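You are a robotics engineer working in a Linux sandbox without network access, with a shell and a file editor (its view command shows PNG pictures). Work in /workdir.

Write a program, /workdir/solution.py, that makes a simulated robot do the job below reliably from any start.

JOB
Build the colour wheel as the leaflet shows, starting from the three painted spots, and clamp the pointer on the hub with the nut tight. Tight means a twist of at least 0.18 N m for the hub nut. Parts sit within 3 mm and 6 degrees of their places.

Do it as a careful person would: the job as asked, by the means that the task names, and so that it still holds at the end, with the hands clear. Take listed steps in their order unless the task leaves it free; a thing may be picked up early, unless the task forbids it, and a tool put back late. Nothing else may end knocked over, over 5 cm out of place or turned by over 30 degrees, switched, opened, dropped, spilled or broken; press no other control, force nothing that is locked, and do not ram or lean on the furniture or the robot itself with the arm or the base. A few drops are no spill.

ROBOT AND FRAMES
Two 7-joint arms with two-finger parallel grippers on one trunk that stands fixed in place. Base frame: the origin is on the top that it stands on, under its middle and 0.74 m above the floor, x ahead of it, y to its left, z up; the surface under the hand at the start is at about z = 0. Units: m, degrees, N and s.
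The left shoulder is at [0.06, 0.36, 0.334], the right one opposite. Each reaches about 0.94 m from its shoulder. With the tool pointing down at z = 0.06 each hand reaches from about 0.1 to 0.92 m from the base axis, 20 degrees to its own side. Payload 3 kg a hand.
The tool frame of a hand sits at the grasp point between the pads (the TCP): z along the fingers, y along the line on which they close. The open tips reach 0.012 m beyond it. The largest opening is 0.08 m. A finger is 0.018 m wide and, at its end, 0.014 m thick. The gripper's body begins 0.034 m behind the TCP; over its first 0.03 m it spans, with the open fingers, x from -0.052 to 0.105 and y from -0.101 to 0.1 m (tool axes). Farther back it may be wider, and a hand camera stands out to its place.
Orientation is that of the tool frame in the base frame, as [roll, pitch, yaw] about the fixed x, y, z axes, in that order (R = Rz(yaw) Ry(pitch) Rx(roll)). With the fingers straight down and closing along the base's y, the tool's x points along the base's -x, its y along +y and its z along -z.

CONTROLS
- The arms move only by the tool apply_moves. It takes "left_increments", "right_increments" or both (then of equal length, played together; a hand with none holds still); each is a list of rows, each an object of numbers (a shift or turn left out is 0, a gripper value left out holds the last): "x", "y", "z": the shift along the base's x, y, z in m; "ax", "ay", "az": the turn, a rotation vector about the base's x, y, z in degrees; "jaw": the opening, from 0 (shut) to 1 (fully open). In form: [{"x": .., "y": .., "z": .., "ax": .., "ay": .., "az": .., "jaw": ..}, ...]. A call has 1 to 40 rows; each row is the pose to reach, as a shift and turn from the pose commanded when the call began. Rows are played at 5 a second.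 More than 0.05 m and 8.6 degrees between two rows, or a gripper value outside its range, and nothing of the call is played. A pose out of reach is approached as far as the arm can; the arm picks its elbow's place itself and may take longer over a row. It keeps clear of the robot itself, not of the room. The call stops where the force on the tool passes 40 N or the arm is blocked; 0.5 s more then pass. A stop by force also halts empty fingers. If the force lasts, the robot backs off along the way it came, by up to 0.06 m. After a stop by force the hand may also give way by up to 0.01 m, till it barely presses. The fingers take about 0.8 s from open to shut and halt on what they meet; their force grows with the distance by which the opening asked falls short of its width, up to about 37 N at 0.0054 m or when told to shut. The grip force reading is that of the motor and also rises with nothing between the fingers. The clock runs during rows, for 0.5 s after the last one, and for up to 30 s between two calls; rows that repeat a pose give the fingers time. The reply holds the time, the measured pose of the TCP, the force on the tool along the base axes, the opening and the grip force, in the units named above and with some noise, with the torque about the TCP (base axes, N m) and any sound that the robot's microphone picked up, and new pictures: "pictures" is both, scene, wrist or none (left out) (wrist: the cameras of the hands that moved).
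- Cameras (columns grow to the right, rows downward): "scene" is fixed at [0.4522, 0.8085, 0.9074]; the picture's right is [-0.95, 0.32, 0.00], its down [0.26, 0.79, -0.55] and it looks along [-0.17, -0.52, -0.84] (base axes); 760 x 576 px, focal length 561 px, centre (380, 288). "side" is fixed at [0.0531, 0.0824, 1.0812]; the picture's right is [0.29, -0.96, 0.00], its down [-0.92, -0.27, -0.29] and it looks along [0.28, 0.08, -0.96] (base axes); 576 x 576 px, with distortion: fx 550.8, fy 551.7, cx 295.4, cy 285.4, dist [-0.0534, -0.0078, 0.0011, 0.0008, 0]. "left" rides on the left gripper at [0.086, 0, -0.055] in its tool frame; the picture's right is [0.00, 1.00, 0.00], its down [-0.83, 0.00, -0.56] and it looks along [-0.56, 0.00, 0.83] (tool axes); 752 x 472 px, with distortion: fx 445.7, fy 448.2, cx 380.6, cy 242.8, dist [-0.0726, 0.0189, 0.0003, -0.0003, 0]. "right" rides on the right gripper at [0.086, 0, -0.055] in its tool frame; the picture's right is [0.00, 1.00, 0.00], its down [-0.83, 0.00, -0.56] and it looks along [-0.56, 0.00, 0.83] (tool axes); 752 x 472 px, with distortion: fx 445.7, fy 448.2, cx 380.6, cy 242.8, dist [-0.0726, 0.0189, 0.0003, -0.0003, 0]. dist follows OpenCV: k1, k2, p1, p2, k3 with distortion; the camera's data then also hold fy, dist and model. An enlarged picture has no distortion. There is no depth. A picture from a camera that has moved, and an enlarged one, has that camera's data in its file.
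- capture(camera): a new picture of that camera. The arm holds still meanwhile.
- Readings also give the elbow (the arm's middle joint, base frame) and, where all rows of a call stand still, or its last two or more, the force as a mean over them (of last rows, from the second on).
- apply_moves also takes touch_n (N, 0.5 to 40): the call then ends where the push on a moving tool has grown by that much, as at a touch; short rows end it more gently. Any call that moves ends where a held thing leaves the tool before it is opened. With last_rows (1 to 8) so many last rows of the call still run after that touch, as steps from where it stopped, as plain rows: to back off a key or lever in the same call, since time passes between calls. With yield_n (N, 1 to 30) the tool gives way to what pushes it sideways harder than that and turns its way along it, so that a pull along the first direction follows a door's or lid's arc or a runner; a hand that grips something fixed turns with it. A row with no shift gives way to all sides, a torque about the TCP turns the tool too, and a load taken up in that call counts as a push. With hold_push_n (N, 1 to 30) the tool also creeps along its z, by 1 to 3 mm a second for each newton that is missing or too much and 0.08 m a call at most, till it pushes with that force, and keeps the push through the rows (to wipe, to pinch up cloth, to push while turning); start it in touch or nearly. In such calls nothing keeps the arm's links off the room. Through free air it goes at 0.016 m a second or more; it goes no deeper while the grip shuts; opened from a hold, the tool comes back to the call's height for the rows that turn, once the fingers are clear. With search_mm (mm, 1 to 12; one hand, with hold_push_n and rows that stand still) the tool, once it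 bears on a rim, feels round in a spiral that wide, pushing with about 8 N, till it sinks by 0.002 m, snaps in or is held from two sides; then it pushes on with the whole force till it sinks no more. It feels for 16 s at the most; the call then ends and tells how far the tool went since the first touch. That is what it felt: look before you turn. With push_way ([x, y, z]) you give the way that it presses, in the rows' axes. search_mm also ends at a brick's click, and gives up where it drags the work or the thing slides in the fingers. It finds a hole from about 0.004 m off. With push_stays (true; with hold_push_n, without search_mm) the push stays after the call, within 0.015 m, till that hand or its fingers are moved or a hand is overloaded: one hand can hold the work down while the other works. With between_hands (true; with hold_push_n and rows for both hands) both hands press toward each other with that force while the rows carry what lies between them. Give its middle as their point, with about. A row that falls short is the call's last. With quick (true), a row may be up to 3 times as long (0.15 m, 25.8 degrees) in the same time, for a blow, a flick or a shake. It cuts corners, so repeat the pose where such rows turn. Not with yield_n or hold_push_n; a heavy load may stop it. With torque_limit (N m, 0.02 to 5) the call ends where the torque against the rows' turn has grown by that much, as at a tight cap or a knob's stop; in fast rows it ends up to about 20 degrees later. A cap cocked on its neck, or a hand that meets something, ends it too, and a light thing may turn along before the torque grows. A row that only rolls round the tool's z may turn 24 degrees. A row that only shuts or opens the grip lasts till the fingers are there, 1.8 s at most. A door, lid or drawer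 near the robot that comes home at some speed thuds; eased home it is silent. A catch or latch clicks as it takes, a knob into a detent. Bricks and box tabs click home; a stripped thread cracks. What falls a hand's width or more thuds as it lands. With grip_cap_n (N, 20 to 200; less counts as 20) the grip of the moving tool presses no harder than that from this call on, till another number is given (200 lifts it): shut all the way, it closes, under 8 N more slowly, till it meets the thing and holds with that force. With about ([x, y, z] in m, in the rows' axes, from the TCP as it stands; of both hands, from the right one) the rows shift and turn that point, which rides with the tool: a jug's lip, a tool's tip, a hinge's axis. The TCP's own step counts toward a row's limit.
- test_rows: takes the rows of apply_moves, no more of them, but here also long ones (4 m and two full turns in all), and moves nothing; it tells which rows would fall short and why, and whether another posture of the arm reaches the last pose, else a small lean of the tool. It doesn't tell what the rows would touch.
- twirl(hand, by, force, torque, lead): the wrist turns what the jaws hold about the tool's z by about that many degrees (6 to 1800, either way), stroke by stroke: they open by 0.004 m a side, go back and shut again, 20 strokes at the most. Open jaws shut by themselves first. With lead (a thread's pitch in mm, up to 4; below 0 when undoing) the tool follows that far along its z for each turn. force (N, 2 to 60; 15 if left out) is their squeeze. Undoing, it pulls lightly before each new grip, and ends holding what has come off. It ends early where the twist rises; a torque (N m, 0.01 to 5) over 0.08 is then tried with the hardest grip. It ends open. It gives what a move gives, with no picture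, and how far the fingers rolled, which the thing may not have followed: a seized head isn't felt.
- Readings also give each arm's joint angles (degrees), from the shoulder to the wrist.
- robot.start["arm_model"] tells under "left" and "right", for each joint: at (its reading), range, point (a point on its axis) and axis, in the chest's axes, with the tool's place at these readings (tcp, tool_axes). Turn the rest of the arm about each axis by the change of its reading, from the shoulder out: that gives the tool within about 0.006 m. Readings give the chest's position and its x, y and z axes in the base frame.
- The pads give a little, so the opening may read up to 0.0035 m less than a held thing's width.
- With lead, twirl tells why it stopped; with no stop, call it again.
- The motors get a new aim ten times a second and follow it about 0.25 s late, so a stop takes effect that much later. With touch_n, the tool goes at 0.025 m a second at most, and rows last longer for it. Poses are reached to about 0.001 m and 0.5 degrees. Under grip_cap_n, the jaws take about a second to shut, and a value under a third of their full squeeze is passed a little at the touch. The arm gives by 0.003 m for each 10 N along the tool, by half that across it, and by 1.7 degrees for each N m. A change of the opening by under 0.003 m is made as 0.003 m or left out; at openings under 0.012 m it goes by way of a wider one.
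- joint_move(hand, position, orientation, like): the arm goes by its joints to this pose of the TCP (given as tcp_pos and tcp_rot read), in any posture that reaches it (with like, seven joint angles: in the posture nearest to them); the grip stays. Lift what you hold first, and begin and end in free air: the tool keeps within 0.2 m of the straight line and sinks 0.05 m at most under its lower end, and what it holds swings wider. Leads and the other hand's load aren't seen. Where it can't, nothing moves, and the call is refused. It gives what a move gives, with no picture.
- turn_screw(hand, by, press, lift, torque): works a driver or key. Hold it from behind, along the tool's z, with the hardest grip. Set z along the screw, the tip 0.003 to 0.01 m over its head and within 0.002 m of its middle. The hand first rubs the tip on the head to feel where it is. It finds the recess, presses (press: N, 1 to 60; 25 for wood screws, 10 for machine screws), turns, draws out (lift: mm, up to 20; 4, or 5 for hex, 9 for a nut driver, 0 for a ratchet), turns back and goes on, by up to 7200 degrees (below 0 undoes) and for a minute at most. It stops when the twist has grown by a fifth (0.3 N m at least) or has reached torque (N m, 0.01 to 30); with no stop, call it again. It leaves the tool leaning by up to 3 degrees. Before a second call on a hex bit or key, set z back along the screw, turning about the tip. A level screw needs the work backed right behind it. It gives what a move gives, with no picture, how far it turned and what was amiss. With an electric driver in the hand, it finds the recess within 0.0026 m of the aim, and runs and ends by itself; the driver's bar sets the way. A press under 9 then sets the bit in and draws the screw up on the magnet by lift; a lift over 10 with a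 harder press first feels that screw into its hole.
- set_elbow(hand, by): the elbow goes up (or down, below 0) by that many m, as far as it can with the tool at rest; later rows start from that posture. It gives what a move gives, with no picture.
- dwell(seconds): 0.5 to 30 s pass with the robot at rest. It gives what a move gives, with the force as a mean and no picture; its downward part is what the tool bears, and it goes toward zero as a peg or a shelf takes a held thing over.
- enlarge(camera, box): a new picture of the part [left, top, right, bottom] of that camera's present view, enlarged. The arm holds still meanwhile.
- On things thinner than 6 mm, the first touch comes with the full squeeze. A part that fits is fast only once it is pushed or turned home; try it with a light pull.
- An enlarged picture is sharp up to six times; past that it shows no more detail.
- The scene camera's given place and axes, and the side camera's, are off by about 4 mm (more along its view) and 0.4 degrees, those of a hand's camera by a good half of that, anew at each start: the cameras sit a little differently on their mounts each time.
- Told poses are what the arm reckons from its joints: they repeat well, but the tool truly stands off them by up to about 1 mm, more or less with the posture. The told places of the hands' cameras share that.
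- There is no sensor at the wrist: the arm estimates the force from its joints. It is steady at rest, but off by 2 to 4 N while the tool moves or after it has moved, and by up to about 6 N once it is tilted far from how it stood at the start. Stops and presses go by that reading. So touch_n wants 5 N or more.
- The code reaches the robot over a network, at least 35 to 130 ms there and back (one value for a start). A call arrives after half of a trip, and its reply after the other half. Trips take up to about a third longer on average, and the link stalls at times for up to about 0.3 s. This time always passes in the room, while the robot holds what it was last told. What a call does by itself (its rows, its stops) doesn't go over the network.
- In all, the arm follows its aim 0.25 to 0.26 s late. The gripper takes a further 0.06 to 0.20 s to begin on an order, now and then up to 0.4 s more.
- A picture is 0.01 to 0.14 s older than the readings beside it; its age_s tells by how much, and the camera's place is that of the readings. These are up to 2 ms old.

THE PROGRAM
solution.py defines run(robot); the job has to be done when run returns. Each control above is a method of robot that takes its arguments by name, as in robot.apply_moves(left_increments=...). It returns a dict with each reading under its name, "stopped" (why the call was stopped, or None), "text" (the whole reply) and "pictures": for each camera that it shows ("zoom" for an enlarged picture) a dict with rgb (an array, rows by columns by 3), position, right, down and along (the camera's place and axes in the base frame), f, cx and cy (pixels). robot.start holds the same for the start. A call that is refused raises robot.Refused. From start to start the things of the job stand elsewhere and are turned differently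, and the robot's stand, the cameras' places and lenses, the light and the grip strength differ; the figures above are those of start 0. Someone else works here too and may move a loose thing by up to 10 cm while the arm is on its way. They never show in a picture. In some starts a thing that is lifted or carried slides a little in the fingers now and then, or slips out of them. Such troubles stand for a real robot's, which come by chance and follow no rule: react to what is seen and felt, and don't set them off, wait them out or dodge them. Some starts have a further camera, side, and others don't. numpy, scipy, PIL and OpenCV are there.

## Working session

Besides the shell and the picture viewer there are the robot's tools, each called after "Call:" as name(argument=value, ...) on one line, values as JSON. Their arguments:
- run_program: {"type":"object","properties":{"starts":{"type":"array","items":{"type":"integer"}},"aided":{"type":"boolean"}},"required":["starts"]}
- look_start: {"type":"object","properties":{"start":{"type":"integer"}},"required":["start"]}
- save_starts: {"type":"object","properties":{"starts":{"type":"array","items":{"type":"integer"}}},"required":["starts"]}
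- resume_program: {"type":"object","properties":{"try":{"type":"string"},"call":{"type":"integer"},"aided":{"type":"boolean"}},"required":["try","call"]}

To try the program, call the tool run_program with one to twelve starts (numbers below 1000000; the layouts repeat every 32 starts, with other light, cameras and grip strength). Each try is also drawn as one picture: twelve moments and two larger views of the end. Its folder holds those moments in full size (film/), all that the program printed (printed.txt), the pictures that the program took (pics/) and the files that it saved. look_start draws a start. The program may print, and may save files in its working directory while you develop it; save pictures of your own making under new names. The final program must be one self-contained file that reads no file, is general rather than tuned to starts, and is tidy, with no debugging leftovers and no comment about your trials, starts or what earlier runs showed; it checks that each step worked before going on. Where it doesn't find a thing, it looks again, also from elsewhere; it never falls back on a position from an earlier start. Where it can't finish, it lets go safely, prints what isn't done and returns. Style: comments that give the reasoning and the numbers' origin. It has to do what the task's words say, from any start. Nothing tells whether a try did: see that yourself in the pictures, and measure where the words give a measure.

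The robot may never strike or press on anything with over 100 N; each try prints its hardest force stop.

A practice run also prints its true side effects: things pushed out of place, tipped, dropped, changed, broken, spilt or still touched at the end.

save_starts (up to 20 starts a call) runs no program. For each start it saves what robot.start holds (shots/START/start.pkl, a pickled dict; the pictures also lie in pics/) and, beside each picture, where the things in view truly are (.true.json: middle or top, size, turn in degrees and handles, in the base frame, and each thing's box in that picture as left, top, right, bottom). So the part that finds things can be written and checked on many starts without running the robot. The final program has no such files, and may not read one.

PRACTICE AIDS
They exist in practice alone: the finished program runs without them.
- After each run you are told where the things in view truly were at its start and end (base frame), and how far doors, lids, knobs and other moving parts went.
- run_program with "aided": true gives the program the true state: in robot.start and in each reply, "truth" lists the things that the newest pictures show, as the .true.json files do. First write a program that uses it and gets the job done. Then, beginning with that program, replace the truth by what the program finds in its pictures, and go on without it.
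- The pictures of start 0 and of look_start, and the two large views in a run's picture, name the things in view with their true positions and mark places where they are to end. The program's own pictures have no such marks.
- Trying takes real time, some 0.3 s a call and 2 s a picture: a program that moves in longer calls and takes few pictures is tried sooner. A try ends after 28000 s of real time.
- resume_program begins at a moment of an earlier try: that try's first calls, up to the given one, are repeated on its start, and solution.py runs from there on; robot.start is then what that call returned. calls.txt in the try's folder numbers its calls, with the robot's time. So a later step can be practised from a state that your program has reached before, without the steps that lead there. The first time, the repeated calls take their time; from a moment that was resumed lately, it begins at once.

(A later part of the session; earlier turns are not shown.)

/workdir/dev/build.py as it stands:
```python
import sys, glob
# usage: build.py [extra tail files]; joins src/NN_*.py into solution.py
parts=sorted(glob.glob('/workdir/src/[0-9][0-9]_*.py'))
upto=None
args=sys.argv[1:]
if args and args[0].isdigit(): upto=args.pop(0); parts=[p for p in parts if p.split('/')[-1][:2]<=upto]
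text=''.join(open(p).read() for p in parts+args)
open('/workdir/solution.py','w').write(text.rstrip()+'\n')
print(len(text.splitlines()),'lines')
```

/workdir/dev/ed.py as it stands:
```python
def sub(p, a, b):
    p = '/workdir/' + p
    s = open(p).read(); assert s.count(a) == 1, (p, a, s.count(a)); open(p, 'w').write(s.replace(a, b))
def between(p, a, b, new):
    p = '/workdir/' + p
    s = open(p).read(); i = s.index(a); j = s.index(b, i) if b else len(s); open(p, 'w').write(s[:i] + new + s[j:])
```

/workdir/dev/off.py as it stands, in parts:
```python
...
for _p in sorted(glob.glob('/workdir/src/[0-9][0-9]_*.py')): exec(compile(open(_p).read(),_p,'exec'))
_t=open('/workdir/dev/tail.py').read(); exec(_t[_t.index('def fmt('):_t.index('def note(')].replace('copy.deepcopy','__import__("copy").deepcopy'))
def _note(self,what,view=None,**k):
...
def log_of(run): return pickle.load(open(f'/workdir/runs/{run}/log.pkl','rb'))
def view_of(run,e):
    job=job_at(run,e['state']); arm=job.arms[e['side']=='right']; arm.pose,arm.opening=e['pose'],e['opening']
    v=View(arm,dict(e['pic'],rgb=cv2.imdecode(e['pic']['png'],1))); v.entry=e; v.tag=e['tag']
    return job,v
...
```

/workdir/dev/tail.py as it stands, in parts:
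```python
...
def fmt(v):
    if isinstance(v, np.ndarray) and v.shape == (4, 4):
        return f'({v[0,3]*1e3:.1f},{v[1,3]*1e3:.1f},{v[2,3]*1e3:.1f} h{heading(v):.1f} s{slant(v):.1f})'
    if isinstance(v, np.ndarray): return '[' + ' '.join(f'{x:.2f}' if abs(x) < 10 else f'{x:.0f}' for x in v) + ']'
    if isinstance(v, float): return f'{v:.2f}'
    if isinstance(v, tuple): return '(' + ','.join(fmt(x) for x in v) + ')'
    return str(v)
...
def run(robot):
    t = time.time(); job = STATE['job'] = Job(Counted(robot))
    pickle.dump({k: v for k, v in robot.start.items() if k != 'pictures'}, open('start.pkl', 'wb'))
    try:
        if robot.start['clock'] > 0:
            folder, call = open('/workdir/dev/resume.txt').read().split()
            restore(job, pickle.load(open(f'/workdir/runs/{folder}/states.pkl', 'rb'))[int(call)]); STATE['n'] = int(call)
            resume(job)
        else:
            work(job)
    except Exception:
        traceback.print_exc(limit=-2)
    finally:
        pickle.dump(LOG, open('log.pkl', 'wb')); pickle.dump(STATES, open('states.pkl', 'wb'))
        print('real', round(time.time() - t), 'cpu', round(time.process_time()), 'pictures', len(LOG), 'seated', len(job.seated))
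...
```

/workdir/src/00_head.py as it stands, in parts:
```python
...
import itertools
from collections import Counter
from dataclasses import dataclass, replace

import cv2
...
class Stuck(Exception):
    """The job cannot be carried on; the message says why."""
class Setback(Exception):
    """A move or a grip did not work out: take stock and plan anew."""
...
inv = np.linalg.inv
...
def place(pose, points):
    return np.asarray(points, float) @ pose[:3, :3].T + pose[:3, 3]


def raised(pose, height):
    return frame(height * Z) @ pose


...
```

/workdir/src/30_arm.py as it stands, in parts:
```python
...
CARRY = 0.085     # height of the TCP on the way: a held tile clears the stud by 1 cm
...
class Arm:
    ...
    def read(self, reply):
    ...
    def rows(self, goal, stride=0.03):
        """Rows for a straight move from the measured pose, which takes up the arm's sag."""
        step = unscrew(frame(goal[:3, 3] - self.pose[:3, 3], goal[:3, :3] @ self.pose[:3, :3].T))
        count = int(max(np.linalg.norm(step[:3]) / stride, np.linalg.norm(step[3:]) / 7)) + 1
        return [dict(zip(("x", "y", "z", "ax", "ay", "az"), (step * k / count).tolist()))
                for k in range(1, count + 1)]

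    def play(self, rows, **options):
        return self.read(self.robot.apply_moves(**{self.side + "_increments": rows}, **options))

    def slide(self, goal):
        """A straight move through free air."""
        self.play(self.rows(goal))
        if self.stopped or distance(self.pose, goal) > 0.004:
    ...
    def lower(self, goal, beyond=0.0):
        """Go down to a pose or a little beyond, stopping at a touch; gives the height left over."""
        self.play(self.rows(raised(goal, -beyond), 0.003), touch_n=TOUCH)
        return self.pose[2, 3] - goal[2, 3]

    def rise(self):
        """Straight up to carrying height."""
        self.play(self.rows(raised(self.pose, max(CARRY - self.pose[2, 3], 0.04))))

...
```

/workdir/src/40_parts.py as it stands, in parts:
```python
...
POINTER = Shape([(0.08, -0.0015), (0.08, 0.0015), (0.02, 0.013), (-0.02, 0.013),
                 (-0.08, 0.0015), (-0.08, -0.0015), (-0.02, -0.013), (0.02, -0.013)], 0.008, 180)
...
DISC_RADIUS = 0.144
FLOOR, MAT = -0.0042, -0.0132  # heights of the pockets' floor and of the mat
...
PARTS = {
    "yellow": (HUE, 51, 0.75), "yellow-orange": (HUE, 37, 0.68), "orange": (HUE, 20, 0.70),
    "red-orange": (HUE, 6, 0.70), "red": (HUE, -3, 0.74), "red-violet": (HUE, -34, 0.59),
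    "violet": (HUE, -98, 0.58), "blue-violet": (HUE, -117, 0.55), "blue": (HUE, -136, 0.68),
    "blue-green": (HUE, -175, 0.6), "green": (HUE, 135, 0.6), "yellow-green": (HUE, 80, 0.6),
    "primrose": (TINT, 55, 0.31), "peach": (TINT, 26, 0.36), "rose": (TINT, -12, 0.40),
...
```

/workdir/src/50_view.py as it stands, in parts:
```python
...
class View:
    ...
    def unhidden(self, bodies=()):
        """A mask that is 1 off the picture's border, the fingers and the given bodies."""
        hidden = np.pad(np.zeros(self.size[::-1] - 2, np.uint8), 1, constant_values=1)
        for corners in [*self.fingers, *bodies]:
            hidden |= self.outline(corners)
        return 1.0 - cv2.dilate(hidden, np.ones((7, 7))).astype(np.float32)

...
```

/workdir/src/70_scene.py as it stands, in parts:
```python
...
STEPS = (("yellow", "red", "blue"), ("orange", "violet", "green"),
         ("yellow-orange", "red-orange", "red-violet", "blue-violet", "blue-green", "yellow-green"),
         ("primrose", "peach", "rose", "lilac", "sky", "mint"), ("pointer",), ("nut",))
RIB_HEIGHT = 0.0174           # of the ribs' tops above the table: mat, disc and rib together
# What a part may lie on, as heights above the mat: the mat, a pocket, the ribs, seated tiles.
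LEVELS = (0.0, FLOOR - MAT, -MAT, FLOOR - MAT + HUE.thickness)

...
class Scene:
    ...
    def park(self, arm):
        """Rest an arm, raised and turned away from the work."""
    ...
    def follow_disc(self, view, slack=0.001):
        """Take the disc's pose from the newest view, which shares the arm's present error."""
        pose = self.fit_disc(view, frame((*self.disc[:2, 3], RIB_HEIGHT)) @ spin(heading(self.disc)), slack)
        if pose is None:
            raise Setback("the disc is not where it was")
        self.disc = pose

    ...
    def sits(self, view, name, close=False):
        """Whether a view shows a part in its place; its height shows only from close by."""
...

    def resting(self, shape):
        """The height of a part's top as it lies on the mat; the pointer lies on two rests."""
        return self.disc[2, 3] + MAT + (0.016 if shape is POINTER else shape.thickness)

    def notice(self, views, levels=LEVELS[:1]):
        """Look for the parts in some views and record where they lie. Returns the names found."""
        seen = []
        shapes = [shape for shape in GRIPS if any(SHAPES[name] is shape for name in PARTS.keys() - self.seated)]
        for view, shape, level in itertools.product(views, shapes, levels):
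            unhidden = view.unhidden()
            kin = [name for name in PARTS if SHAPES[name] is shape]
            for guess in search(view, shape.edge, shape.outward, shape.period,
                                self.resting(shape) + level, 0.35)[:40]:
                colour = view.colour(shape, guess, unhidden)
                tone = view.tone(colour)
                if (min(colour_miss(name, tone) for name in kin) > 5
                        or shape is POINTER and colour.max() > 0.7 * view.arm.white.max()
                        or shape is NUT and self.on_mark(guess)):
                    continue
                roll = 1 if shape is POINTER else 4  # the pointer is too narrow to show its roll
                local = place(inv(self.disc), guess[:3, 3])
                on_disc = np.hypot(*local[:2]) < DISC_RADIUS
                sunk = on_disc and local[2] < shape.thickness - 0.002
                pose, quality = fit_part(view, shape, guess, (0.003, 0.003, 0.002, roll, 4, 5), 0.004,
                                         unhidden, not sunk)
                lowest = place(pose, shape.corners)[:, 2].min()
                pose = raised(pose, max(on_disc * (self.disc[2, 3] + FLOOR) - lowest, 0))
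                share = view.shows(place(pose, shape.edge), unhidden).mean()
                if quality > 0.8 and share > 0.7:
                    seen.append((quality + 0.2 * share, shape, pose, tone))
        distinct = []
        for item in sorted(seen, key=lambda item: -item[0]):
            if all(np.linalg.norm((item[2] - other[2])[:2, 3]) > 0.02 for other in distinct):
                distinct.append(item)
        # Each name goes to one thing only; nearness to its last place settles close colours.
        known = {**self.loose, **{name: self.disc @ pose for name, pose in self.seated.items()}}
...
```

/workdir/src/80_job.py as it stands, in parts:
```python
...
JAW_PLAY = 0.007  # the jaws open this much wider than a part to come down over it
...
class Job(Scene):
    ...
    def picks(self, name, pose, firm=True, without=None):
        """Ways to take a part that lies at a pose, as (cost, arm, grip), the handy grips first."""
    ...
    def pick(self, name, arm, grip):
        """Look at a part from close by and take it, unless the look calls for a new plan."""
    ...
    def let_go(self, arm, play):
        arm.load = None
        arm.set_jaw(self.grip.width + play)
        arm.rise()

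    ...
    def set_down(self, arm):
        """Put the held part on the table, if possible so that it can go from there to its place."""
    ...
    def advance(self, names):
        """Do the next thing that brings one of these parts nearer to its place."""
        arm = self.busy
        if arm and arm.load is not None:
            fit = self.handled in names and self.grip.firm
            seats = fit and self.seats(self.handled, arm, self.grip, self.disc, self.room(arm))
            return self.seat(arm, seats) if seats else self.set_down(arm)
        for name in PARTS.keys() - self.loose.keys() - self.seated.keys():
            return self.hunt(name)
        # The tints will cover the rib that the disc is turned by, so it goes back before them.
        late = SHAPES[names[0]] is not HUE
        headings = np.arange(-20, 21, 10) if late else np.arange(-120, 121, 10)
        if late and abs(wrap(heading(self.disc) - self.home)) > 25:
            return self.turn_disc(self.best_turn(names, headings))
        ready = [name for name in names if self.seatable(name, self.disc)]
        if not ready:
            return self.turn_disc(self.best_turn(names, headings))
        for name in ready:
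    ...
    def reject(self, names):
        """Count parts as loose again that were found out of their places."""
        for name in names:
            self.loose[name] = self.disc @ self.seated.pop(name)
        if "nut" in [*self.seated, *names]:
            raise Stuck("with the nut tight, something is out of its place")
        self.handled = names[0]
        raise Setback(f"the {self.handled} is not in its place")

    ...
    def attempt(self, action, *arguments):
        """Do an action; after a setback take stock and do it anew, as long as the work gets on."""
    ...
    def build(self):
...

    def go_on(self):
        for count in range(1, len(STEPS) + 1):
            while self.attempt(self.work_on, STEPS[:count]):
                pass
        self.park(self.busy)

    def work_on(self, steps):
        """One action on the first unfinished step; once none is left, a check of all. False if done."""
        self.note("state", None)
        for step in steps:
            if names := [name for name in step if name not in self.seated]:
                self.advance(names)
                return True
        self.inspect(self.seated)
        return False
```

View /workdir/runs/024_start10/film.png

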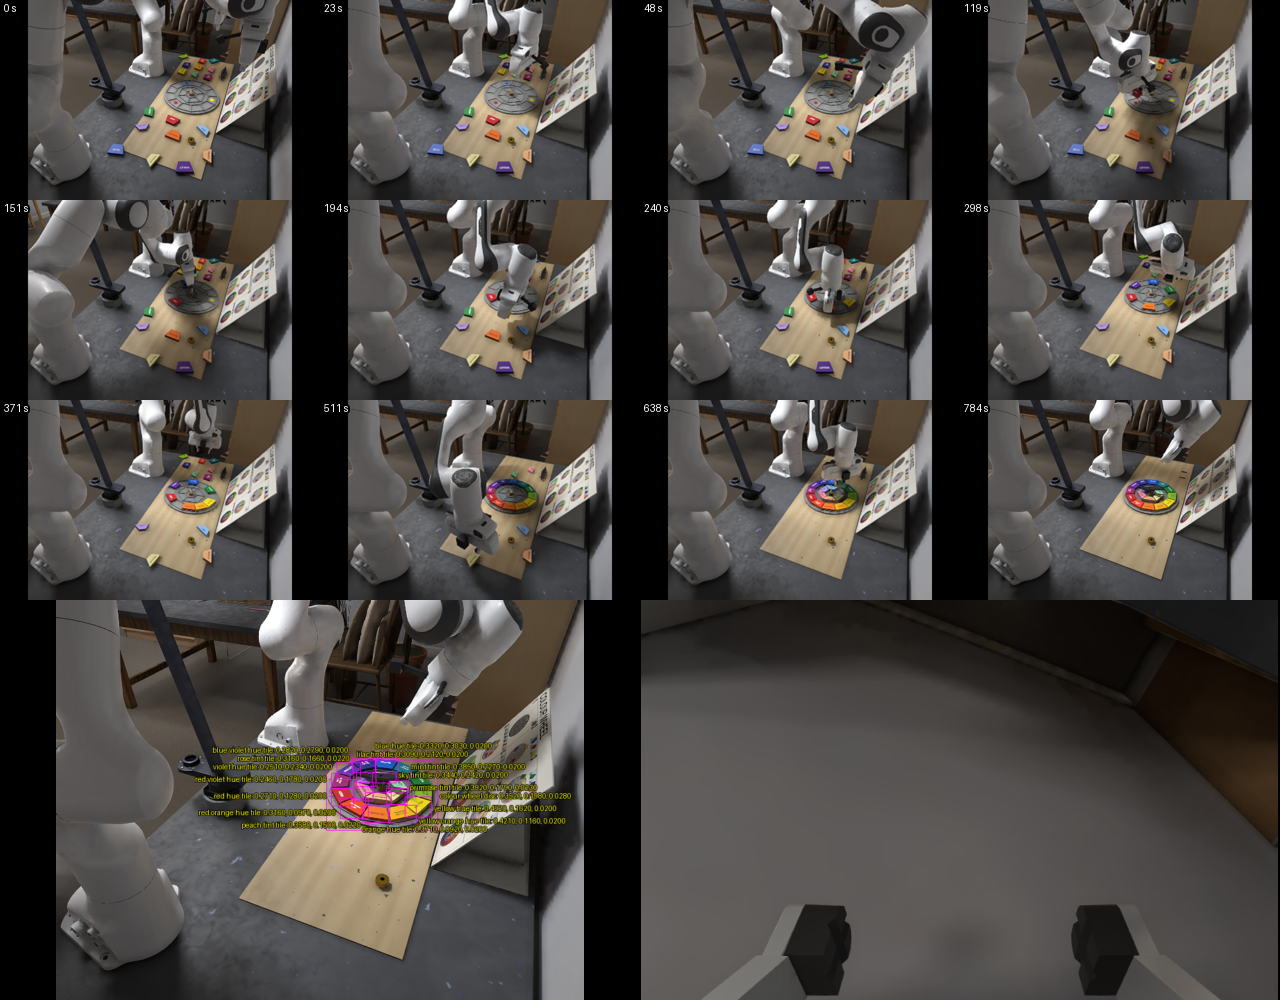

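```bash
cd /workdir && cat > dev/e1.py <<'E'
exec(open('dev/ed.py').read())
sub('src/00_head.py','from collections import Counter\n','from collections import Counter\nfrom contextlib import suppress\n')
sub('src/30_arm.py','''        count = int(max(np.linalg.norm(step[:3]) / stride, np.linalg.norm(step[3:]) / 7)) + 1
''','''        count = min(int(max(np.linalg.norm(step[:3]) / stride, np.linalg.norm(step[3:]) / 7)) + 1, 40)
''')
sub('src/30_arm.py','''        return self.read(self.robot.apply_moves(**{self.side + "_increments": rows}, **options))
''','''        try:
            return self.read(self.robot.apply_moves(**{self.side + "_increments": rows}, **options))
        except self.robot.Refused as refusal:
            raise Setback(str(refusal)) from refusal
''')
between('src/70_scene.py','    def resting(self, shape):','    def notice(','''    def resting(self, shape):
        """The height of a part's top as it lies on the mat."""
        return self.disc[2, 3] + MAT + shape.thickness

    def on_disc(self, pose):
        return np.linalg.norm((pose - self.disc)[:2, 3]) < DISC_RADIUS

''')
sub('src/70_scene.py','''    def notice(self, views, levels=LEVELS[:1]):
        """Look for the parts in some views and record where they lie. Returns the names found."""
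''','''    def notice(self, views, levels=(None,)):
        """Look for the parts in some views and record where they lie. Returns the names found.

        Where no levels are given, the parts are taken to lie on the mat, the pointer on its rests.
        """
''')
sub('src/70_scene.py','''            unhidden = view.unhidden()
            kin =''','''            unhidden = view.unhidden()
            level = RESTS * (shape is POINTER) if level is None else level
            kin =''')
sub('src/70_scene.py','''                local = place(inv(self.disc), guess[:3, 3])
                on_disc = np.hypot(*local[:2]) < DISC_RADIUS
                sunk = on_disc and local[2] < shape.thickness - 0.002
''','''                sunk = self.on_disc(guess) and level < -MAT - 0.002
''')
sub('src/70_scene.py','''                lowest = place(pose, shape.corners)[:, 2].min()
                pose = raised(pose, max(on_disc * (self.disc[2, 3] + FLOOR) - lowest, 0))
''','''                floor = self.disc[2, 3] + FLOOR if self.on_disc(pose) else 0
                pose = raised(pose, max(floor - place(pose, shape.corners)[:, 2].min(), 0))
''')
sub('src/70_scene.py','''RIB_HEIGHT = 0.0174           # of the ribs' tops above the table: mat, disc and rib together
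''','''RIB_HEIGHT = 0.0174  # of the ribs' tops above the table: mat, disc and rib together
RESTS = 0.008        # height of the two rests that the pointer is laid out on
''')
sub('src/80_job.py','''        # The tints will cover the rib''','''        for name, pose in self.loose.items():
            if name not in names and self.on_disc(pose):  # it is in the way
                for _, arm, grip in self.picks(name, pose, False):
                    return self.pick(name, arm, grip)
        # The tints will cover the rib''')
sub('src/80_job.py','''        for name in names:
            self.loose[name] = self.disc @ self.seated.pop(name)
        if "nut" in [*self.seated, *names]:
            raise Stuck("with the nut tight, something is out of its place")
''','''        clamped = "nut" in self.seated
        # The pointer has to come off again if the hand is to get at the tiles.
        for name in names + ["pointer"] * (not clamped):
            if name in self.seated:
                self.loose[name] = self.disc @ self.seated.pop(name)
        if clamped:
            raise Stuck("with the nut tight, something is out of its place")
''')
between('src/80_job.py','    def go_on(self):','    def work_on(','''    def go_on(self):
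        for count in range(1, len(STEPS) + 1):
            while self.attempt(self.work_on, STEPS[:count]):
                pass

''')
s=open('src/80_job.py').read().rstrip()+'''

    def wind_up(self):
        """Lay down what is still held, at worst straight below the hand, and get the hand clear."""
        if (arm := self.busy) is None:
            return
        with suppress(Setback):
            if arm.load is not None:
                self.set_down(arm)
        with suppress(Setback):
            if arm.load is not None:
                arm.lower(raised(arm.pose, -arm.pose[2, 3]))
                self.let_go(arm, JAW_PLAY)
        with suppress(Setback):
            if arm.pose[2, 3] < CARRY + 0.03:
                arm.rise()
            self.park(arm)


def run(robot):
    job = Job(robot)
    try:
        job.build()
        print("The wheel is built and the nut is tight.")
    except (Stuck, Setback, robot.Refused) as trouble:
        print(f"Stopped: {trouble}. Not done:", ", ".join(name for name in PARTS if name not in job.seated))
    job.wind_up()
'''
open('src/80_job.py','w').write(s)
sub('dev/tail.py','''    except Exception:
        traceback.print_exc(limit=-2)
''','''    except (Stuck, Setback) as e:
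        print('STUCK', e, [n for n in PARTS if n not in job.seated])
    except Exception:
        traceback.print_exc(limit=-2)
    try:
        job.wind_up()
''')
E
python3 dev/e1.py && cat > dev/t1.py <<'E'
exec(open('dev/off.py').read())
run='023_start10'
out=[]
for e in log_of(run):
    ns=[k['name'] for w,k in e.get('notes',[]) if w=='check']
    if not ns: continue
    job,v=view_of(run,e)
    rec=[]
    job.note=lambda what,view=None,**k: rec.append(k) if what=='check' else None
    job.follow_disc(v,0.002)
    close=v.tool[2,3]<0.11 and len(ns)==1
    res=[job.sits(v,n,close) for n in ns if n in job.seated]
    if close or 'pointer' in ns or not all(res):
        for r,k in zip(res,rec):
            if close or not r or k['name']=='pointer': print(e['tag'],close,k['name'],r,'q %.2f lift %.2f'%(k['q'],k['lift']),fmt(k['d']))
# hunts for the pointer on the hub
for e in log_of(run):
    if 434<int(e['tag'])<449:
        job,v=view_of(run,e); t=time.time()
        job.seated.pop('pointer',None); job.loose.pop('pointer',None)
        print(e['tag'],job.notice([v]),job.notice([v],LEVELS),fmt(job.loose.get('pointer')),round(time.time()-t,1))
E
python3 dev/t1.py
```

```text
54 True red True q 1.00 lift 0.92 [0.02 0.16 0.14 0.88 -0.77 0.17]
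71 True blue True q 1.00 lift 0.58 [-0.05 0.28 0.35 0.47 0.09 0.06]
114 True yellow True q 1.00 lift 0.32 [-0.06 0.14 0.13 0.16 0.36 -0.29]
132 True orange True q 1.00 lift 0.22 [0.02 -0.09 0.11 0.14 -0.09 0.06]
151 True violet True q 1.00 lift -0.36 [0.17 0.29 -0.72 0.34 -0.46 0.07]
167 True green True q 1.00 lift 0.71 [-0.03 -0.66 -0.20 1.34 -0.42 -0.23]
193 True green True q 1.00 lift 1.48 [-0.17 0.14 0.48 1.45 -0.50 0.23]
216 True yellow-orange True q 1.00 lift -0.09 [0.11 0.01 -0.28 -0.31 0.23 -0.19]
232 True red-orange True q 1.00 lift 0.52 [-0.22 -0.21 0.16 0.50 -0.21 0.31]
250 True red-violet True q 1.00 lift 0.12 [0.01 -0.09 -0.21 0.31 -0.42 -0.01]
271 True blue-violet True q 1.00 lift 0.31 [0.00 0.41 0.15 -0.07 -0.34 0.19]
288 True blue-green True q 1.00 lift 0.65 [-0.11 0.06 0.27 -0.47 -0.31 0.91]
305 True yellow-green True q 1.00 lift 0.86 [-0.04 -0.11 0.55 -0.30 -0.38 -0.15]
323 True primrose True q 1.00 lift 0.68 [0.27 0.58 0.63 -0.12 0.08 -0.01]
340 True peach True q 1.00 lift -0.32 [0.07 -0.52 -0.72 -0.64 0.88 -0.14]
356 True rose True q 1.00 lift 0.69 [0.16 0.50 0.46 0.40 0.48 -0.74]
374 True lilac True q 1.00 lift 0.31 [-0.12 0.03 0.12 0.03 0.66 -0.40]
390 True sky True q 1.00 lift -0.32 [-0.34 -0.48 -0.47 -0.09 0.46 0.15]
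409 True mint True q 1.00 lift 0.77 [-0.12 0.25 0.70 0.10 0.19 0.18]
428 True pointer True q 0.97 lift 1.23 [-0.12 -0.05 1.03 -0.19 0.14 -0.02]
430 False pointer True q 0.90 lift 0.18 [0.59 -0.10 0.16 -0.00 -0.01 0.04]
432 False pointer True q 0.85 lift 0.33 [0.32 -0.12 0.31 0.00 -0.01 -0.04]
434 False pointer True q 0.88 lift 0.25 [0.75 -0.00 0.24 0.02 0.00 -0.05]
464 True pointer True q 0.97 lift 1.20 [0.07 -0.43 0.49 0.01 0.51 -0.27]
466 False pointer True q 0.82 lift 0.15 [-0.14 -0.25 0.15 -0.00 0.00 -0.05]
468 False pointer True q 0.94 lift 0.18 [-0.26 -0.26 0.17 -0.00 0.01 -0.02]
470 False pointer True q 0.87 lift 0.21 [0.17 -0.23 0.20 -0.00 -0.01 -0.12]
436 ['pointer'] ['pointer'] (349.6,197.5,39.4 h160.5 s1.1) 6.6
440 [] [] None 4.6
444 [] [] None 5.0
448 ['pointer'] ['pointer'] (349.5,198.2,36.7 h160.3 s3.8) 4.7
```

```bash
cd /workdir && python3 dev/build.py dev/tail.py
```

```text
1700 lines
```

Call:
run_program(starts=[3,23,25,8], aided=true)

```text
start 3: the program ran to its end; ended at 573 s after 206 calls; force stops 0; side effects: none; picture: runs/025_start3/film.png
truly, at the start (base frame, m): colour wheel disc middle [0.352, 0.191, 0.028], turned -90.0 degrees; primrose tint tile middle [0.521, -0.091, 0.01], turned 152.0 degrees; peach tint tile middle [0.391, -0.107, 0.011], turned -90.0 degrees; rose tint tile middle [0.394, 0.487, 0.011], turned -90.0 degrees; lilac tint tile middle [0.201, -0.077, 0.011], turned -19.0 degrees; sky tint tile middle [0.237, -0.004, 0.011], turned 135.0 degrees; mint tint tile middle [0.306, 0.405, 0.011], turned -31.0 degrees; yellow hue tile middle [0.182, 0.398, 0.01], turned 97.0 degrees; yellow orange hue tile middle [0.314, 0.488, 0.011], turned -90.0 degrees; orange hue tile middle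 [0.476, -0.005, 0.011], turned 83.0 degrees; red orange hue tile middle [0.314, 0.58, 0.011], turned -90.0 degrees; red hue tile middle [0.324, -0.101, 0.011], turned 130.0 degrees; red violet hue tile middle [0.393, 0.395, 0.011], turned -90.0 degrees; violet hue tile middle [0.337, -0.201, 0.011], turned 69.0 degrees; blue violet hue tile middle [0.206, 0.496, 0.011], turned 36.0 degrees; blue hue tile middle [0.186, -0.24, 0.011], turned -41.0 degrees
truly, at the end (base frame, m): colour wheel disc middle [0.352, 0.191, 0.028], turned -90.0 degrees; primrose tint tile middle [0.521, -0.091, 0.01], turned 152.0 degrees; peach tint tile middle [0.391, -0.107, 0.011], turned -90.0 degrees; rose tint tile middle [0.394, 0.487, 0.011], turned -90.0 degrees; lilac tint tile middle [0.201, -0.077, 0.011], turned -19.0 degrees; sky tint tile middle [0.237, -0.004, 0.011], turned 135.0 degrees; mint tint tile middle [0.306, 0.405, 0.011], turned -31.0 degrees; yellow hue tile middle [0.182, 0.398, 0.01], turned 97.0 degrees; yellow orange hue tile middle [0.314, 0.488, 0.011], turned -90.0 degrees; orange hue tile middle [0.476, -0.005, 0.011], turned 83.0 degrees; red orange hue tile middle [0.314, 0.58, 0.011], turned -90.0 degrees; red hue tile middle [0.298, 0.099, 0.02], turned 150.0 degrees; red violet hue tile middle [0.393, 0.395, 0.011], turned -90.0 degrees; violet hue tile middle [0.337, -0.201, 0.011], turned 69.0 degrees; blue violet hue tile middle [0.206, 0.496, 0.011], turned 36.0 degrees; blue hue tile middle [0.298, 0.284, 0.02], turned 30.0 degrees
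STUCK no hand gets at the yellow ['yellow', 'yellow-orange', 'orange', 'red-orange', 'red-violet', 'violet', 'blue-violet', 'blue-green', 'green', 'yellow-green', 'primrose', 'peach', 'rose', 'lilac', 'sky', 'mint', 'pointer', 'nut']
real 667 cpu 238 pictures 64 seated 2

start 23: the program ran to its end; ended at 626 s after 241 calls; force stops 0; side effects: none; picture: runs/025_start23/film.png
truly, at the start (base frame, m): colour wheel disc middle [0.305, 0.2, 0.028], turned -90.0 degrees; primrose tint tile middle [0.3, -0.246, 0.01], turned -89.0 degrees; peach tint tile middle [0.32, -0.172, 0.011], turned -158.0 degrees; rose tint tile middle [0.345, 0.497, 0.011], turned -90.0 degrees; lilac tint tile middle [0.185, -0.097, 0.011], turned -90.0 degrees; sky tint tile middle [0.265, -0.005, 0.011], turned -90.0 degrees; mint tint tile middle [0.274, 0.419, 0.011], turned -180.0 degrees; yellow hue tile middle [0.182, 0.38, 0.011], turned -1.0 degrees; yellow orange hue tile middle [0.265, 0.497, 0.011], turned -90.0 degrees; orange hue tile middle [0.343, -0.086, 0.011], turned -165.0 degrees; red orange hue tile middle [0.256, 0.609, 0.011], turned 118.0 degrees; red hue tile middle [0.345, -0.005, 0.011], turned -90.0 degrees; red violet hue tile middle [0.345, 0.405, 0.011], turned -90.0 degrees; violet hue tile middle [0.406, -0.216, 0.011], turned 178.0 degrees; blue violet hue tile middle [0.185, 0.497, 0.011], turned -90.0 degrees; blue hue tile middle [0.204, -0.232, 0.011], turned -108.0 degrees
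truly, at the end (base frame, m): colour wheel disc middle [0.305, 0.2, 0.028], turned -90.0 degrees; primrose tint tile middle [0.3, -0.246, 0.01], turned -89.0 degrees; peach tint tile middle [0.32, -0.172, 0.011], turned -157.0 degrees; rose tint tile middle [0.345, 0.497, 0.011], turned -90.0 degrees; lilac tint tile middle [0.185, -0.097, 0.011], turned -90.0 degrees; sky tint tile middle [0.265, -0.005, 0.011], turned -90.0 degrees; mint tint tile middle [0.274, 0.419, 0.011], turned -180.0 degrees; yellow hue tile middle [0.182, 0.38, 0.011], turned -1.0 degrees; yellow orange hue tile middle [0.265, 0.497, 0.011], turned -90.0 degrees; orange hue tile middle [0.343, -0.086, 0.011], turned -165.0 degrees; red orange hue tile middle [0.256, 0.609, 0.011], turned 118.0 degrees; red hue tile middle [0.251, 0.107, 0.02], turned 150.0 degrees; red violet hue tile middle [0.345, 0.405, 0.011], turned -90.0 degrees; violet hue tile middle [0.406, -0.216, 0.011], turned 178.0 degrees; blue violet hue tile middle [0.185, 0.497, 0.011], turned -90.0 degrees; blue hue tile middle [0.251, 0.293, 0.02], turned 30.0 degrees
STUCK no hand gets at the yellow ['yellow', 'yellow-orange', 'orange', 'red-orange', 'red-violet', 'violet', 'blue-violet', 'blue-green', 'green', 'yellow-green', 'primrose', 'peach', 'rose', 'lilac', 'sky', 'mint', 'pointer', 'nut']
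real 703 cpu 223 pictures 62 seated 2

start 25: the program ran to its end; ended at 521 s after 181 calls; force stops 0; side effects: none; picture: runs/025_start25/film.png
truly, at the start (base frame, m): colour wheel disc middle [0.355, 0.2, 0.028], turned -90.0 degrees; primrose tint tile middle [0.213, -0.096, 0.011], turned -18.0 degrees; peach tint tile middle [0.298, -0.126, 0.011], turned 3.0 degrees; rose tint tile middle [0.395, 0.497, 0.011], turned -90.0 degrees; lilac tint tile middle [0.42, 0.009, 0.011], turned 78.0 degrees; sky tint tile middle [0.315, -0.005, 0.011], turned -90.0 degrees; mint tint tile middle [0.315, 0.405, 0.011], turned -90.0 degrees; yellow hue tile middle [0.182, 0.379, 0.01], turned 180.0 degrees; yellow orange hue tile middle [0.315, 0.497, 0.011], turned -90.0 degrees; orange hue tile middle [0.497, -0.153, 0.011], turned -83.0 degrees; red orange hue tile middle [0.184, 0.457, 0.01], turned -165.0 degrees; red hue tile middle [0.41, -0.088, 0.011], turned -92.0 degrees; red violet hue tile middle [0.395, 0.405, 0.011], turned -90.0 degrees; violet hue tile middle [0.453, -0.234, 0.011], turned 95.0 degrees; blue violet hue tile middle [0.388, 0.59, 0.011], turned 13.0 degrees; blue hue tile middle [0.182, -0.206, 0.01], turned 64.0 degrees
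truly, at the end (base frame, m): colour wheel disc middle [0.355, 0.2, 0.028], turned -109.0 degrees; primrose tint tile middle [0.213, -0.096, 0.011], turned -18.0 degrees; peach tint tile middle [0.298, -0.126, 0.011], turned 3.0 degrees; rose tint tile middle [0.395, 0.497, 0.011], turned -90.0 degrees; lilac tint tile middle [0.42, 0.009, 0.011], turned 78.0 degrees; sky tint tile middle [0.315, -0.005, 0.011], turned -90.0 degrees; mint tint tile middle [0.315, 0.405, 0.011], turned -90.0 degrees; yellow hue tile middle [0.182, 0.379, 0.01], turned 180.0 degrees; yellow orange hue tile middle [0.315, 0.497, 0.011], turned -90.0 degrees; orange hue tile middle [0.497, -0.153, 0.011], turned -83.0 degrees; red orange hue tile middle [0.184, 0.457, 0.01], turned -165.0 degrees; red hue tile middle [0.275, 0.13, 0.02], turned 131.0 degrees; red violet hue tile middle [0.395, 0.405, 0.011], turned -90.0 degrees; violet hue tile middle [0.453, -0.234, 0.011], turned 95.0 degrees; blue violet hue tile middle [0.388, 0.59, 0.011], turned 13.0 degrees; blue hue tile middle [0.335, 0.305, 0.02], turned 11.0 degrees
STUCK no hand gets at the yellow ['yellow', 'yellow-orange', 'orange', 'red-orange', 'red-violet', 'violet', 'blue-violet', 'blue-green', 'green', 'yellow-green', 'primrose', 'peach', 'rose', 'lilac', 'sky', 'mint', 'pointer', 'nut']
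real 599 cpu 193 pictures 56 seated 2

start 8: the program ran to its end; ended at 711 s after 246 calls; force stops 0; side effects: none; picture: runs/025_start8/film.png
truly, at the start (base frame, m): colour wheel disc middle [0.272, 0.208, 0.028], turned 90.0 degrees; primrose tint tile middle [0.265, -0.189, 0.011], turned -90.0 degrees; peach tint tile middle [0.379, -0.086, 0.011], turned 124.0 degrees; rose tint tile middle [0.345, 0.497, 0.011], turned -90.0 degrees; lilac tint tile middle [0.146, -0.087, 0.011], turned -150.0 degrees; sky tint tile middle [0.256, -0.034, 0.011], turned -153.0 degrees; mint tint tile middle [0.265, 0.405, 0.011], turned -90.0 degrees; yellow hue tile middle [0.197, 0.4, 0.011], turned 81.0 degrees; yellow orange hue tile middle [0.225, 0.511, 0.011], turned 164.0 degrees; orange hue tile middle [0.423, 0.001, 0.011], turned 156.0 degrees; red orange hue tile middle [0.308, 0.599, 0.011], turned -170.0 degrees; red hue tile middle [0.345, -0.005, 0.011], turned -90.0 degrees; red violet hue tile middle [0.345, 0.405, 0.011], turned -90.0 degrees; violet hue tile middle [0.39, -0.18, 0.011], turned -165.0 degrees; blue violet hue tile middle [0.132, 0.497, 0.01], turned 134.0 degrees; blue hue tile middle [0.184, -0.224, 0.011], turned 101.0 degrees
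truly, at the end (base frame, m): colour wheel disc middle [0.272, 0.208, 0.028], turned 90.0 degrees; primrose tint tile middle [0.265, -0.189, 0.011], turned -90.0 degrees; peach tint tile middle [0.379, -0.086, 0.011], turned 124.0 degrees; rose tint tile middle [0.345, 0.497, 0.011], turned -90.0 degrees; lilac tint tile middle [0.146, -0.087, 0.011], turned -150.0 degrees; sky tint tile middle [0.256, -0.034, 0.011], turned -153.0 degrees; mint tint tile middle [0.265, 0.405, 0.011], turned -90.0 degrees; yellow hue tile middle [0.166, 0.4, 0.011], turned 71.0 degrees; yellow orange hue tile middle [0.225, 0.511, 0.011], turned 164.0 degrees; orange hue tile middle [0.423, 0.001, 0.011], turned 156.0 degrees; red orange hue tile middle [0.308, 0.599, 0.011], turned -170.0 degrees; red hue tile middle [0.325, 0.301, 0.02], turned -30.0 degrees; red violet hue tile middle [0.345, 0.405, 0.011], turned -90.0 degrees; violet hue tile middle [0.39, -0.18, 0.011], turned -165.0 degrees; blue violet hue tile middle [0.132, 0.497, 0.01], turned 134.0 degrees; blue hue tile middle [0.326, 0.115, 0.02], turned -150.0 degrees
STUCK no hand gets at the yellow ['yellow', 'yellow-orange', 'orange', 'red-orange', 'red-violet', 'violet', 'blue-violet', 'blue-green', 'green', 'yellow-green', 'primrose', 'peach', 'rose', 'lilac', 'sky', 'mint', 'pointer', 'nut']
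real 816 cpu 298 pictures 65 seated 2
```

```bash
cd /workdir; for s in 3 8; do echo == $s; grep -v -E " (part|disc|state|check|held|align) " runs/025_start$s/notes.txt | cut -c1-200 | head -48; done
```

```text
== 3
15 32s c2 mount n=5 mount=[0.22 2.74 2.80 0.20 0.04 0.06] disc=[352 190 18 -0.06 -0.07 -0.18]
17 35s c2 leaflet pose=(531.5,212.0,4.4 h-0.6 s29.0)
33 68s c3 mount n=5 mount=[0.87 -3.70 0.72 0.16 -0.13 0.04] disc=[353 189 18 0.03 -0.04 -0.30]
55 222s c123 plan name=red arm=right cost=0.00 firm=True
58 230s c124 pick name=red pose=(324.4,-102.5,17.9 h-139.6 s0.0) TRUE err [0.36 -1.46 0.38] yaw 0.4 tilt 0
60 234s c124 down off=[-0.34 -1.39 -1.02 0.00 -0.20 0.09] q=[41 18 1.90 158 -5.10 3.70 -82]
61 235s c124 shut d=-1.20 force=[0.20 0.60 0.20]
68 243s c124 in left=0.09 off=[0.09 -0.72 -0.09 -0.06 0.04 0.04] force=[-1.50 -0.90 3.70] q=[62 28 0.30 132 -2.40 19 -85]
71 245s c125 plan name=blue arm=right cost=119.97 firm=False
74 252s c126 pick name=blue pose=(185.8,-241.0,16.9 h49.1 s0.0) TRUE err [-0.17 -1.00 -0.60] yaw 0.1 tilt 0
76 256s c126 down off=[0.10 0.49 -0.34 -0.12 -0.10 -0.10] q=[64 23 -32 160 -136 -13 -60]
77 258s c126 shut d=-2.32 force=[0.80 -1.00 -0.20]
79 262s c127 split share=0.30 q=[87 14 -47 158 -99 -7.60 -82] goal=[70 11 -20 148 16 31 -168]
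80 264s c127 split share=0.30 q=[84 13 -40 155 -64 3.90 -108] goal=[70 11 -20 148 16 31 -168]
85 273s c128 stopped why=stopped in row 9 (right hand): the force on the tool changed by as much as was asked; the commanded pose now lies on the row's line, as far along as the tool got
85 273s c128 put name=blue pose=(382.6,-20.0,17.4 h0.0 s0.0) left=-0.51 TRUE err [-0.39 0.00 -0.07] yaw 0.0 tilt 0
87 275s c128 plan name=blue arm=right cost=0.00 firm=True
90 280s c129 pick name=blue pose=(384.5,-20.9,17.3 h-0.3 s0.0) TRUE err [0.46 -0.92 -0.16] yaw -0.3 tilt 0
92 284s c129 down off=[0.48 -0.04 -0.76 -0.00 0.10 0.14] q=[47 25 -0.70 141 1.00 14 -44]
93 286s c129 shut d=-1.00 force=[-1.30 -0.80 2.30]
100 294s c129 in left=1.49 off=[0.77 0.19 -1.51 -0.17 0.21 0.22] force=[-0.40 -2.40 5.10] q=[67 49 2.60 90 -1.90 42 -139]
103 298s c131 SETBACK why=no hand gets at the yellow
109 314s c137 SETBACK why=no hand gets at the yellow
115 332s c144 SETBACK why=no hand gets at the yellow
121 348s c150 SETBACK why=no hand gets at the yellow
127 366s c157 SETBACK why=no hand gets at the yellow
133 382s c164 SETBACK why=no hand gets at the yellow
139 400s c171 SETBACK why=no hand gets at the yellow
145 416s c178 SETBACK why=no hand gets at the yellow
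151 433s c185 SETBACK why=no hand gets at the yellow
157 450s c192 SETBACK why=no hand gets at the yellow
163 468s c199 SETBACK why=no hand gets at the yellow
169 484s c206 SETBACK why=no hand gets at the yellow
175 501s c212 SETBACK why=no hand gets at the yellow
181 518s c219 SETBACK why=no hand gets at the yellow
187 535s c225 SETBACK why=no hand gets at the yellow
193 551s c232 SETBACK why=no hand gets at the yellow
199 567s c238 SETBACK why=no hand gets at the yellow
== 8
16 34s c2 mount n=5 mount=[2.60 1.58 3.47 0.01 -0.13 0.12] disc=[271 208 18 -0.09 0.07 -180]
18 41s c2 leaflet pose=(476.4,202.6,4.5 h0.5 s29.5)
34 74s c3 mount n=5 mount=[-0.02 0.37 0.35 -0.05 0.15 -0.05] disc=[272 207 18 -0.13 0.11 -180]
64 259s c143 plan name=red arm=right cost=0.00 firm=True
68 271s c144 pick name=red pose=(345.0,-5.6,17.6 h-0.2 s0.0) TRUE err [0.00 -0.62 0.07] yaw -0.2 tilt 0
70 275s c144 down off=[0.28 0.10 0.37 -0.00 -0.20 -0.09] q=[48 24 2.00 144 -3.50 12 -36]
71 276s c144 shut d=-0.80 force=[-1.70 0.80 1.70]
78 286s c144 in left=-0.08 off=[-0.21 -0.17 0.08 -0.12 -0.06 -0.07] force=[0.60 1.50 1.70] q=[66 53 2.40 84 -3.30 44 -80]
81 289s c145 plan name=blue arm=right cost=60.00 firm=True
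84 296s c146 pick name=blue pose=(184.1,-225.4,18.1 h-169.1 s0.0) TRUE err [0.13 -1.37 0.59] yaw -0.1 tilt 0
86 300s c146 down off=[0.26 -0.07 -0.60 0.01 -0.10 -0.03] q=[69 28 3.70 153 146 -20 -174]
87 301s c146 shut d=-1.10 force=[0.20 3.10 1.10]
89 305s c146 split share=0.30 q=[57 18 9.10 149 91 -18 -159] goal=[57 23 -0.16 133 -55 11 -100]
90 308s c146 split share=0.30 q=[56 20 6.60 144 45 -9.30 -140] goal=[57 23 -0.16 133 -55 11 -100]
96 316s c146 in left=0.89 off=[0.34 0.41 -0.82 -0.30 0.23 0.00] force=[1.10 1.90 5.70] q=[57 31 -1.60 129 -61 8.10 -95]
99 319s c147 plan name=yellow arm=left cost=167.97 firm=False
104 332s c148 pick name=yellow pose=(196.4,399.6,17.4 h171.2 s0.0) TRUE err [-0.57 -0.39 -0.06] yaw 0.2 tilt 0
104 332s c149 plan name=yellow arm=left cost=173.97 firm=False
107 337s c150 pick name=yellow pose=(196.3,399.8,17.4 h171.3 s0.0) TRUE err [-0.68 -0.16 -0.07] yaw 0.3 tilt 0
109 341s c150 down off=[0.09 0.56 -1.33 0.22 -0.10 -0.21] q=[-15 28 17 156 149 -20 24]
110 343s c151 shut d=-54.58 force=[-0.20 -4.50 20]
111 345s c151 SETBACK why=the fingers did not close on the yellow
117 365s c154 split share=0.70 q=[23 42 57 89 -37 71 -47] goal=[38 63 64 68 -54 79 -54]
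118 366s c154 split share=0.70 q=[34 55 59 75 -47 75 -53] goal=[38 63 64 68 -54 79 -54]
119 367s c154 split share=0.50 q=[37 56 58 73 -48 75 -54] goal=[38 63 64 68 -54 79 -54]
119 367s c154 refused a=[37 56 58 73 -48 75 -54] b=[38 63 64 68 -54 79 -54]
123 378s c158 plan name=yellow arm=left cost=191.97 firm=False
126 388s c159 pick name=yellow pose=(195.3,397.9,17.9 h169.3 s0.0) TRUE err [0.30 -0.08 0.37] yaw 0.3 tilt 0
128 392s c159 down off=[-0.60 -0.64 -0.45 0.27 0.20 -0.19] q=[-9.50 20 18 165 132 -9.30 46]
129 394s c159 shut d=-48.10 force=[2.20 -1.80 4.40]
130 395s c159 SETBACK why=the fingers did not close on the yellow
136 415s c162 split share=0.70 q=[27 42 48 88 -36 70 -49] goal=[38 62 63 69 -53 78 -54]
137 416s c162 split share=0.70 q=[35 54 57 76 -46 75 -53] goal=[38 62 63 69 -53 78 -54]
138 417s c162 split share=0.30 q=[37 55 56 74 -47 75 -54] goal=[38 62 63 69 -53 78 -54]
138 417s c162 refused a=[37 55 56 74 -47 75 -54] b=[38 62 63 69 -53 78 -54]
142 428s c168 SETBACK why=no hand gets at the yellow
148 449s c178 SETBACK why=no hand gets at the yellow
154 471s c189 SETBACK why=no hand gets at the yellow
160 493s c200 SETBACK why=no hand gets at the yellow
166 515s c210 SETBACK why=no hand gets at the yellow
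172 536s c219 SETBACK why=no hand gets at the yellow
178 557s c229 SETBACK why=no hand gets at the yellow
184 578s c239 SETBACK why=no hand gets at the yellow
190 599s c248 SETBACK why=no hand gets at the yellow
196 620s c258 SETBACK why=no hand gets at the yellow
202 642s c268 SETBACK why=no hand gets at the yellow
208 663s c278 SETBACK why=no hand gets at the yellow
214 684s c288 SETBACK why=no hand gets at the yellow
```

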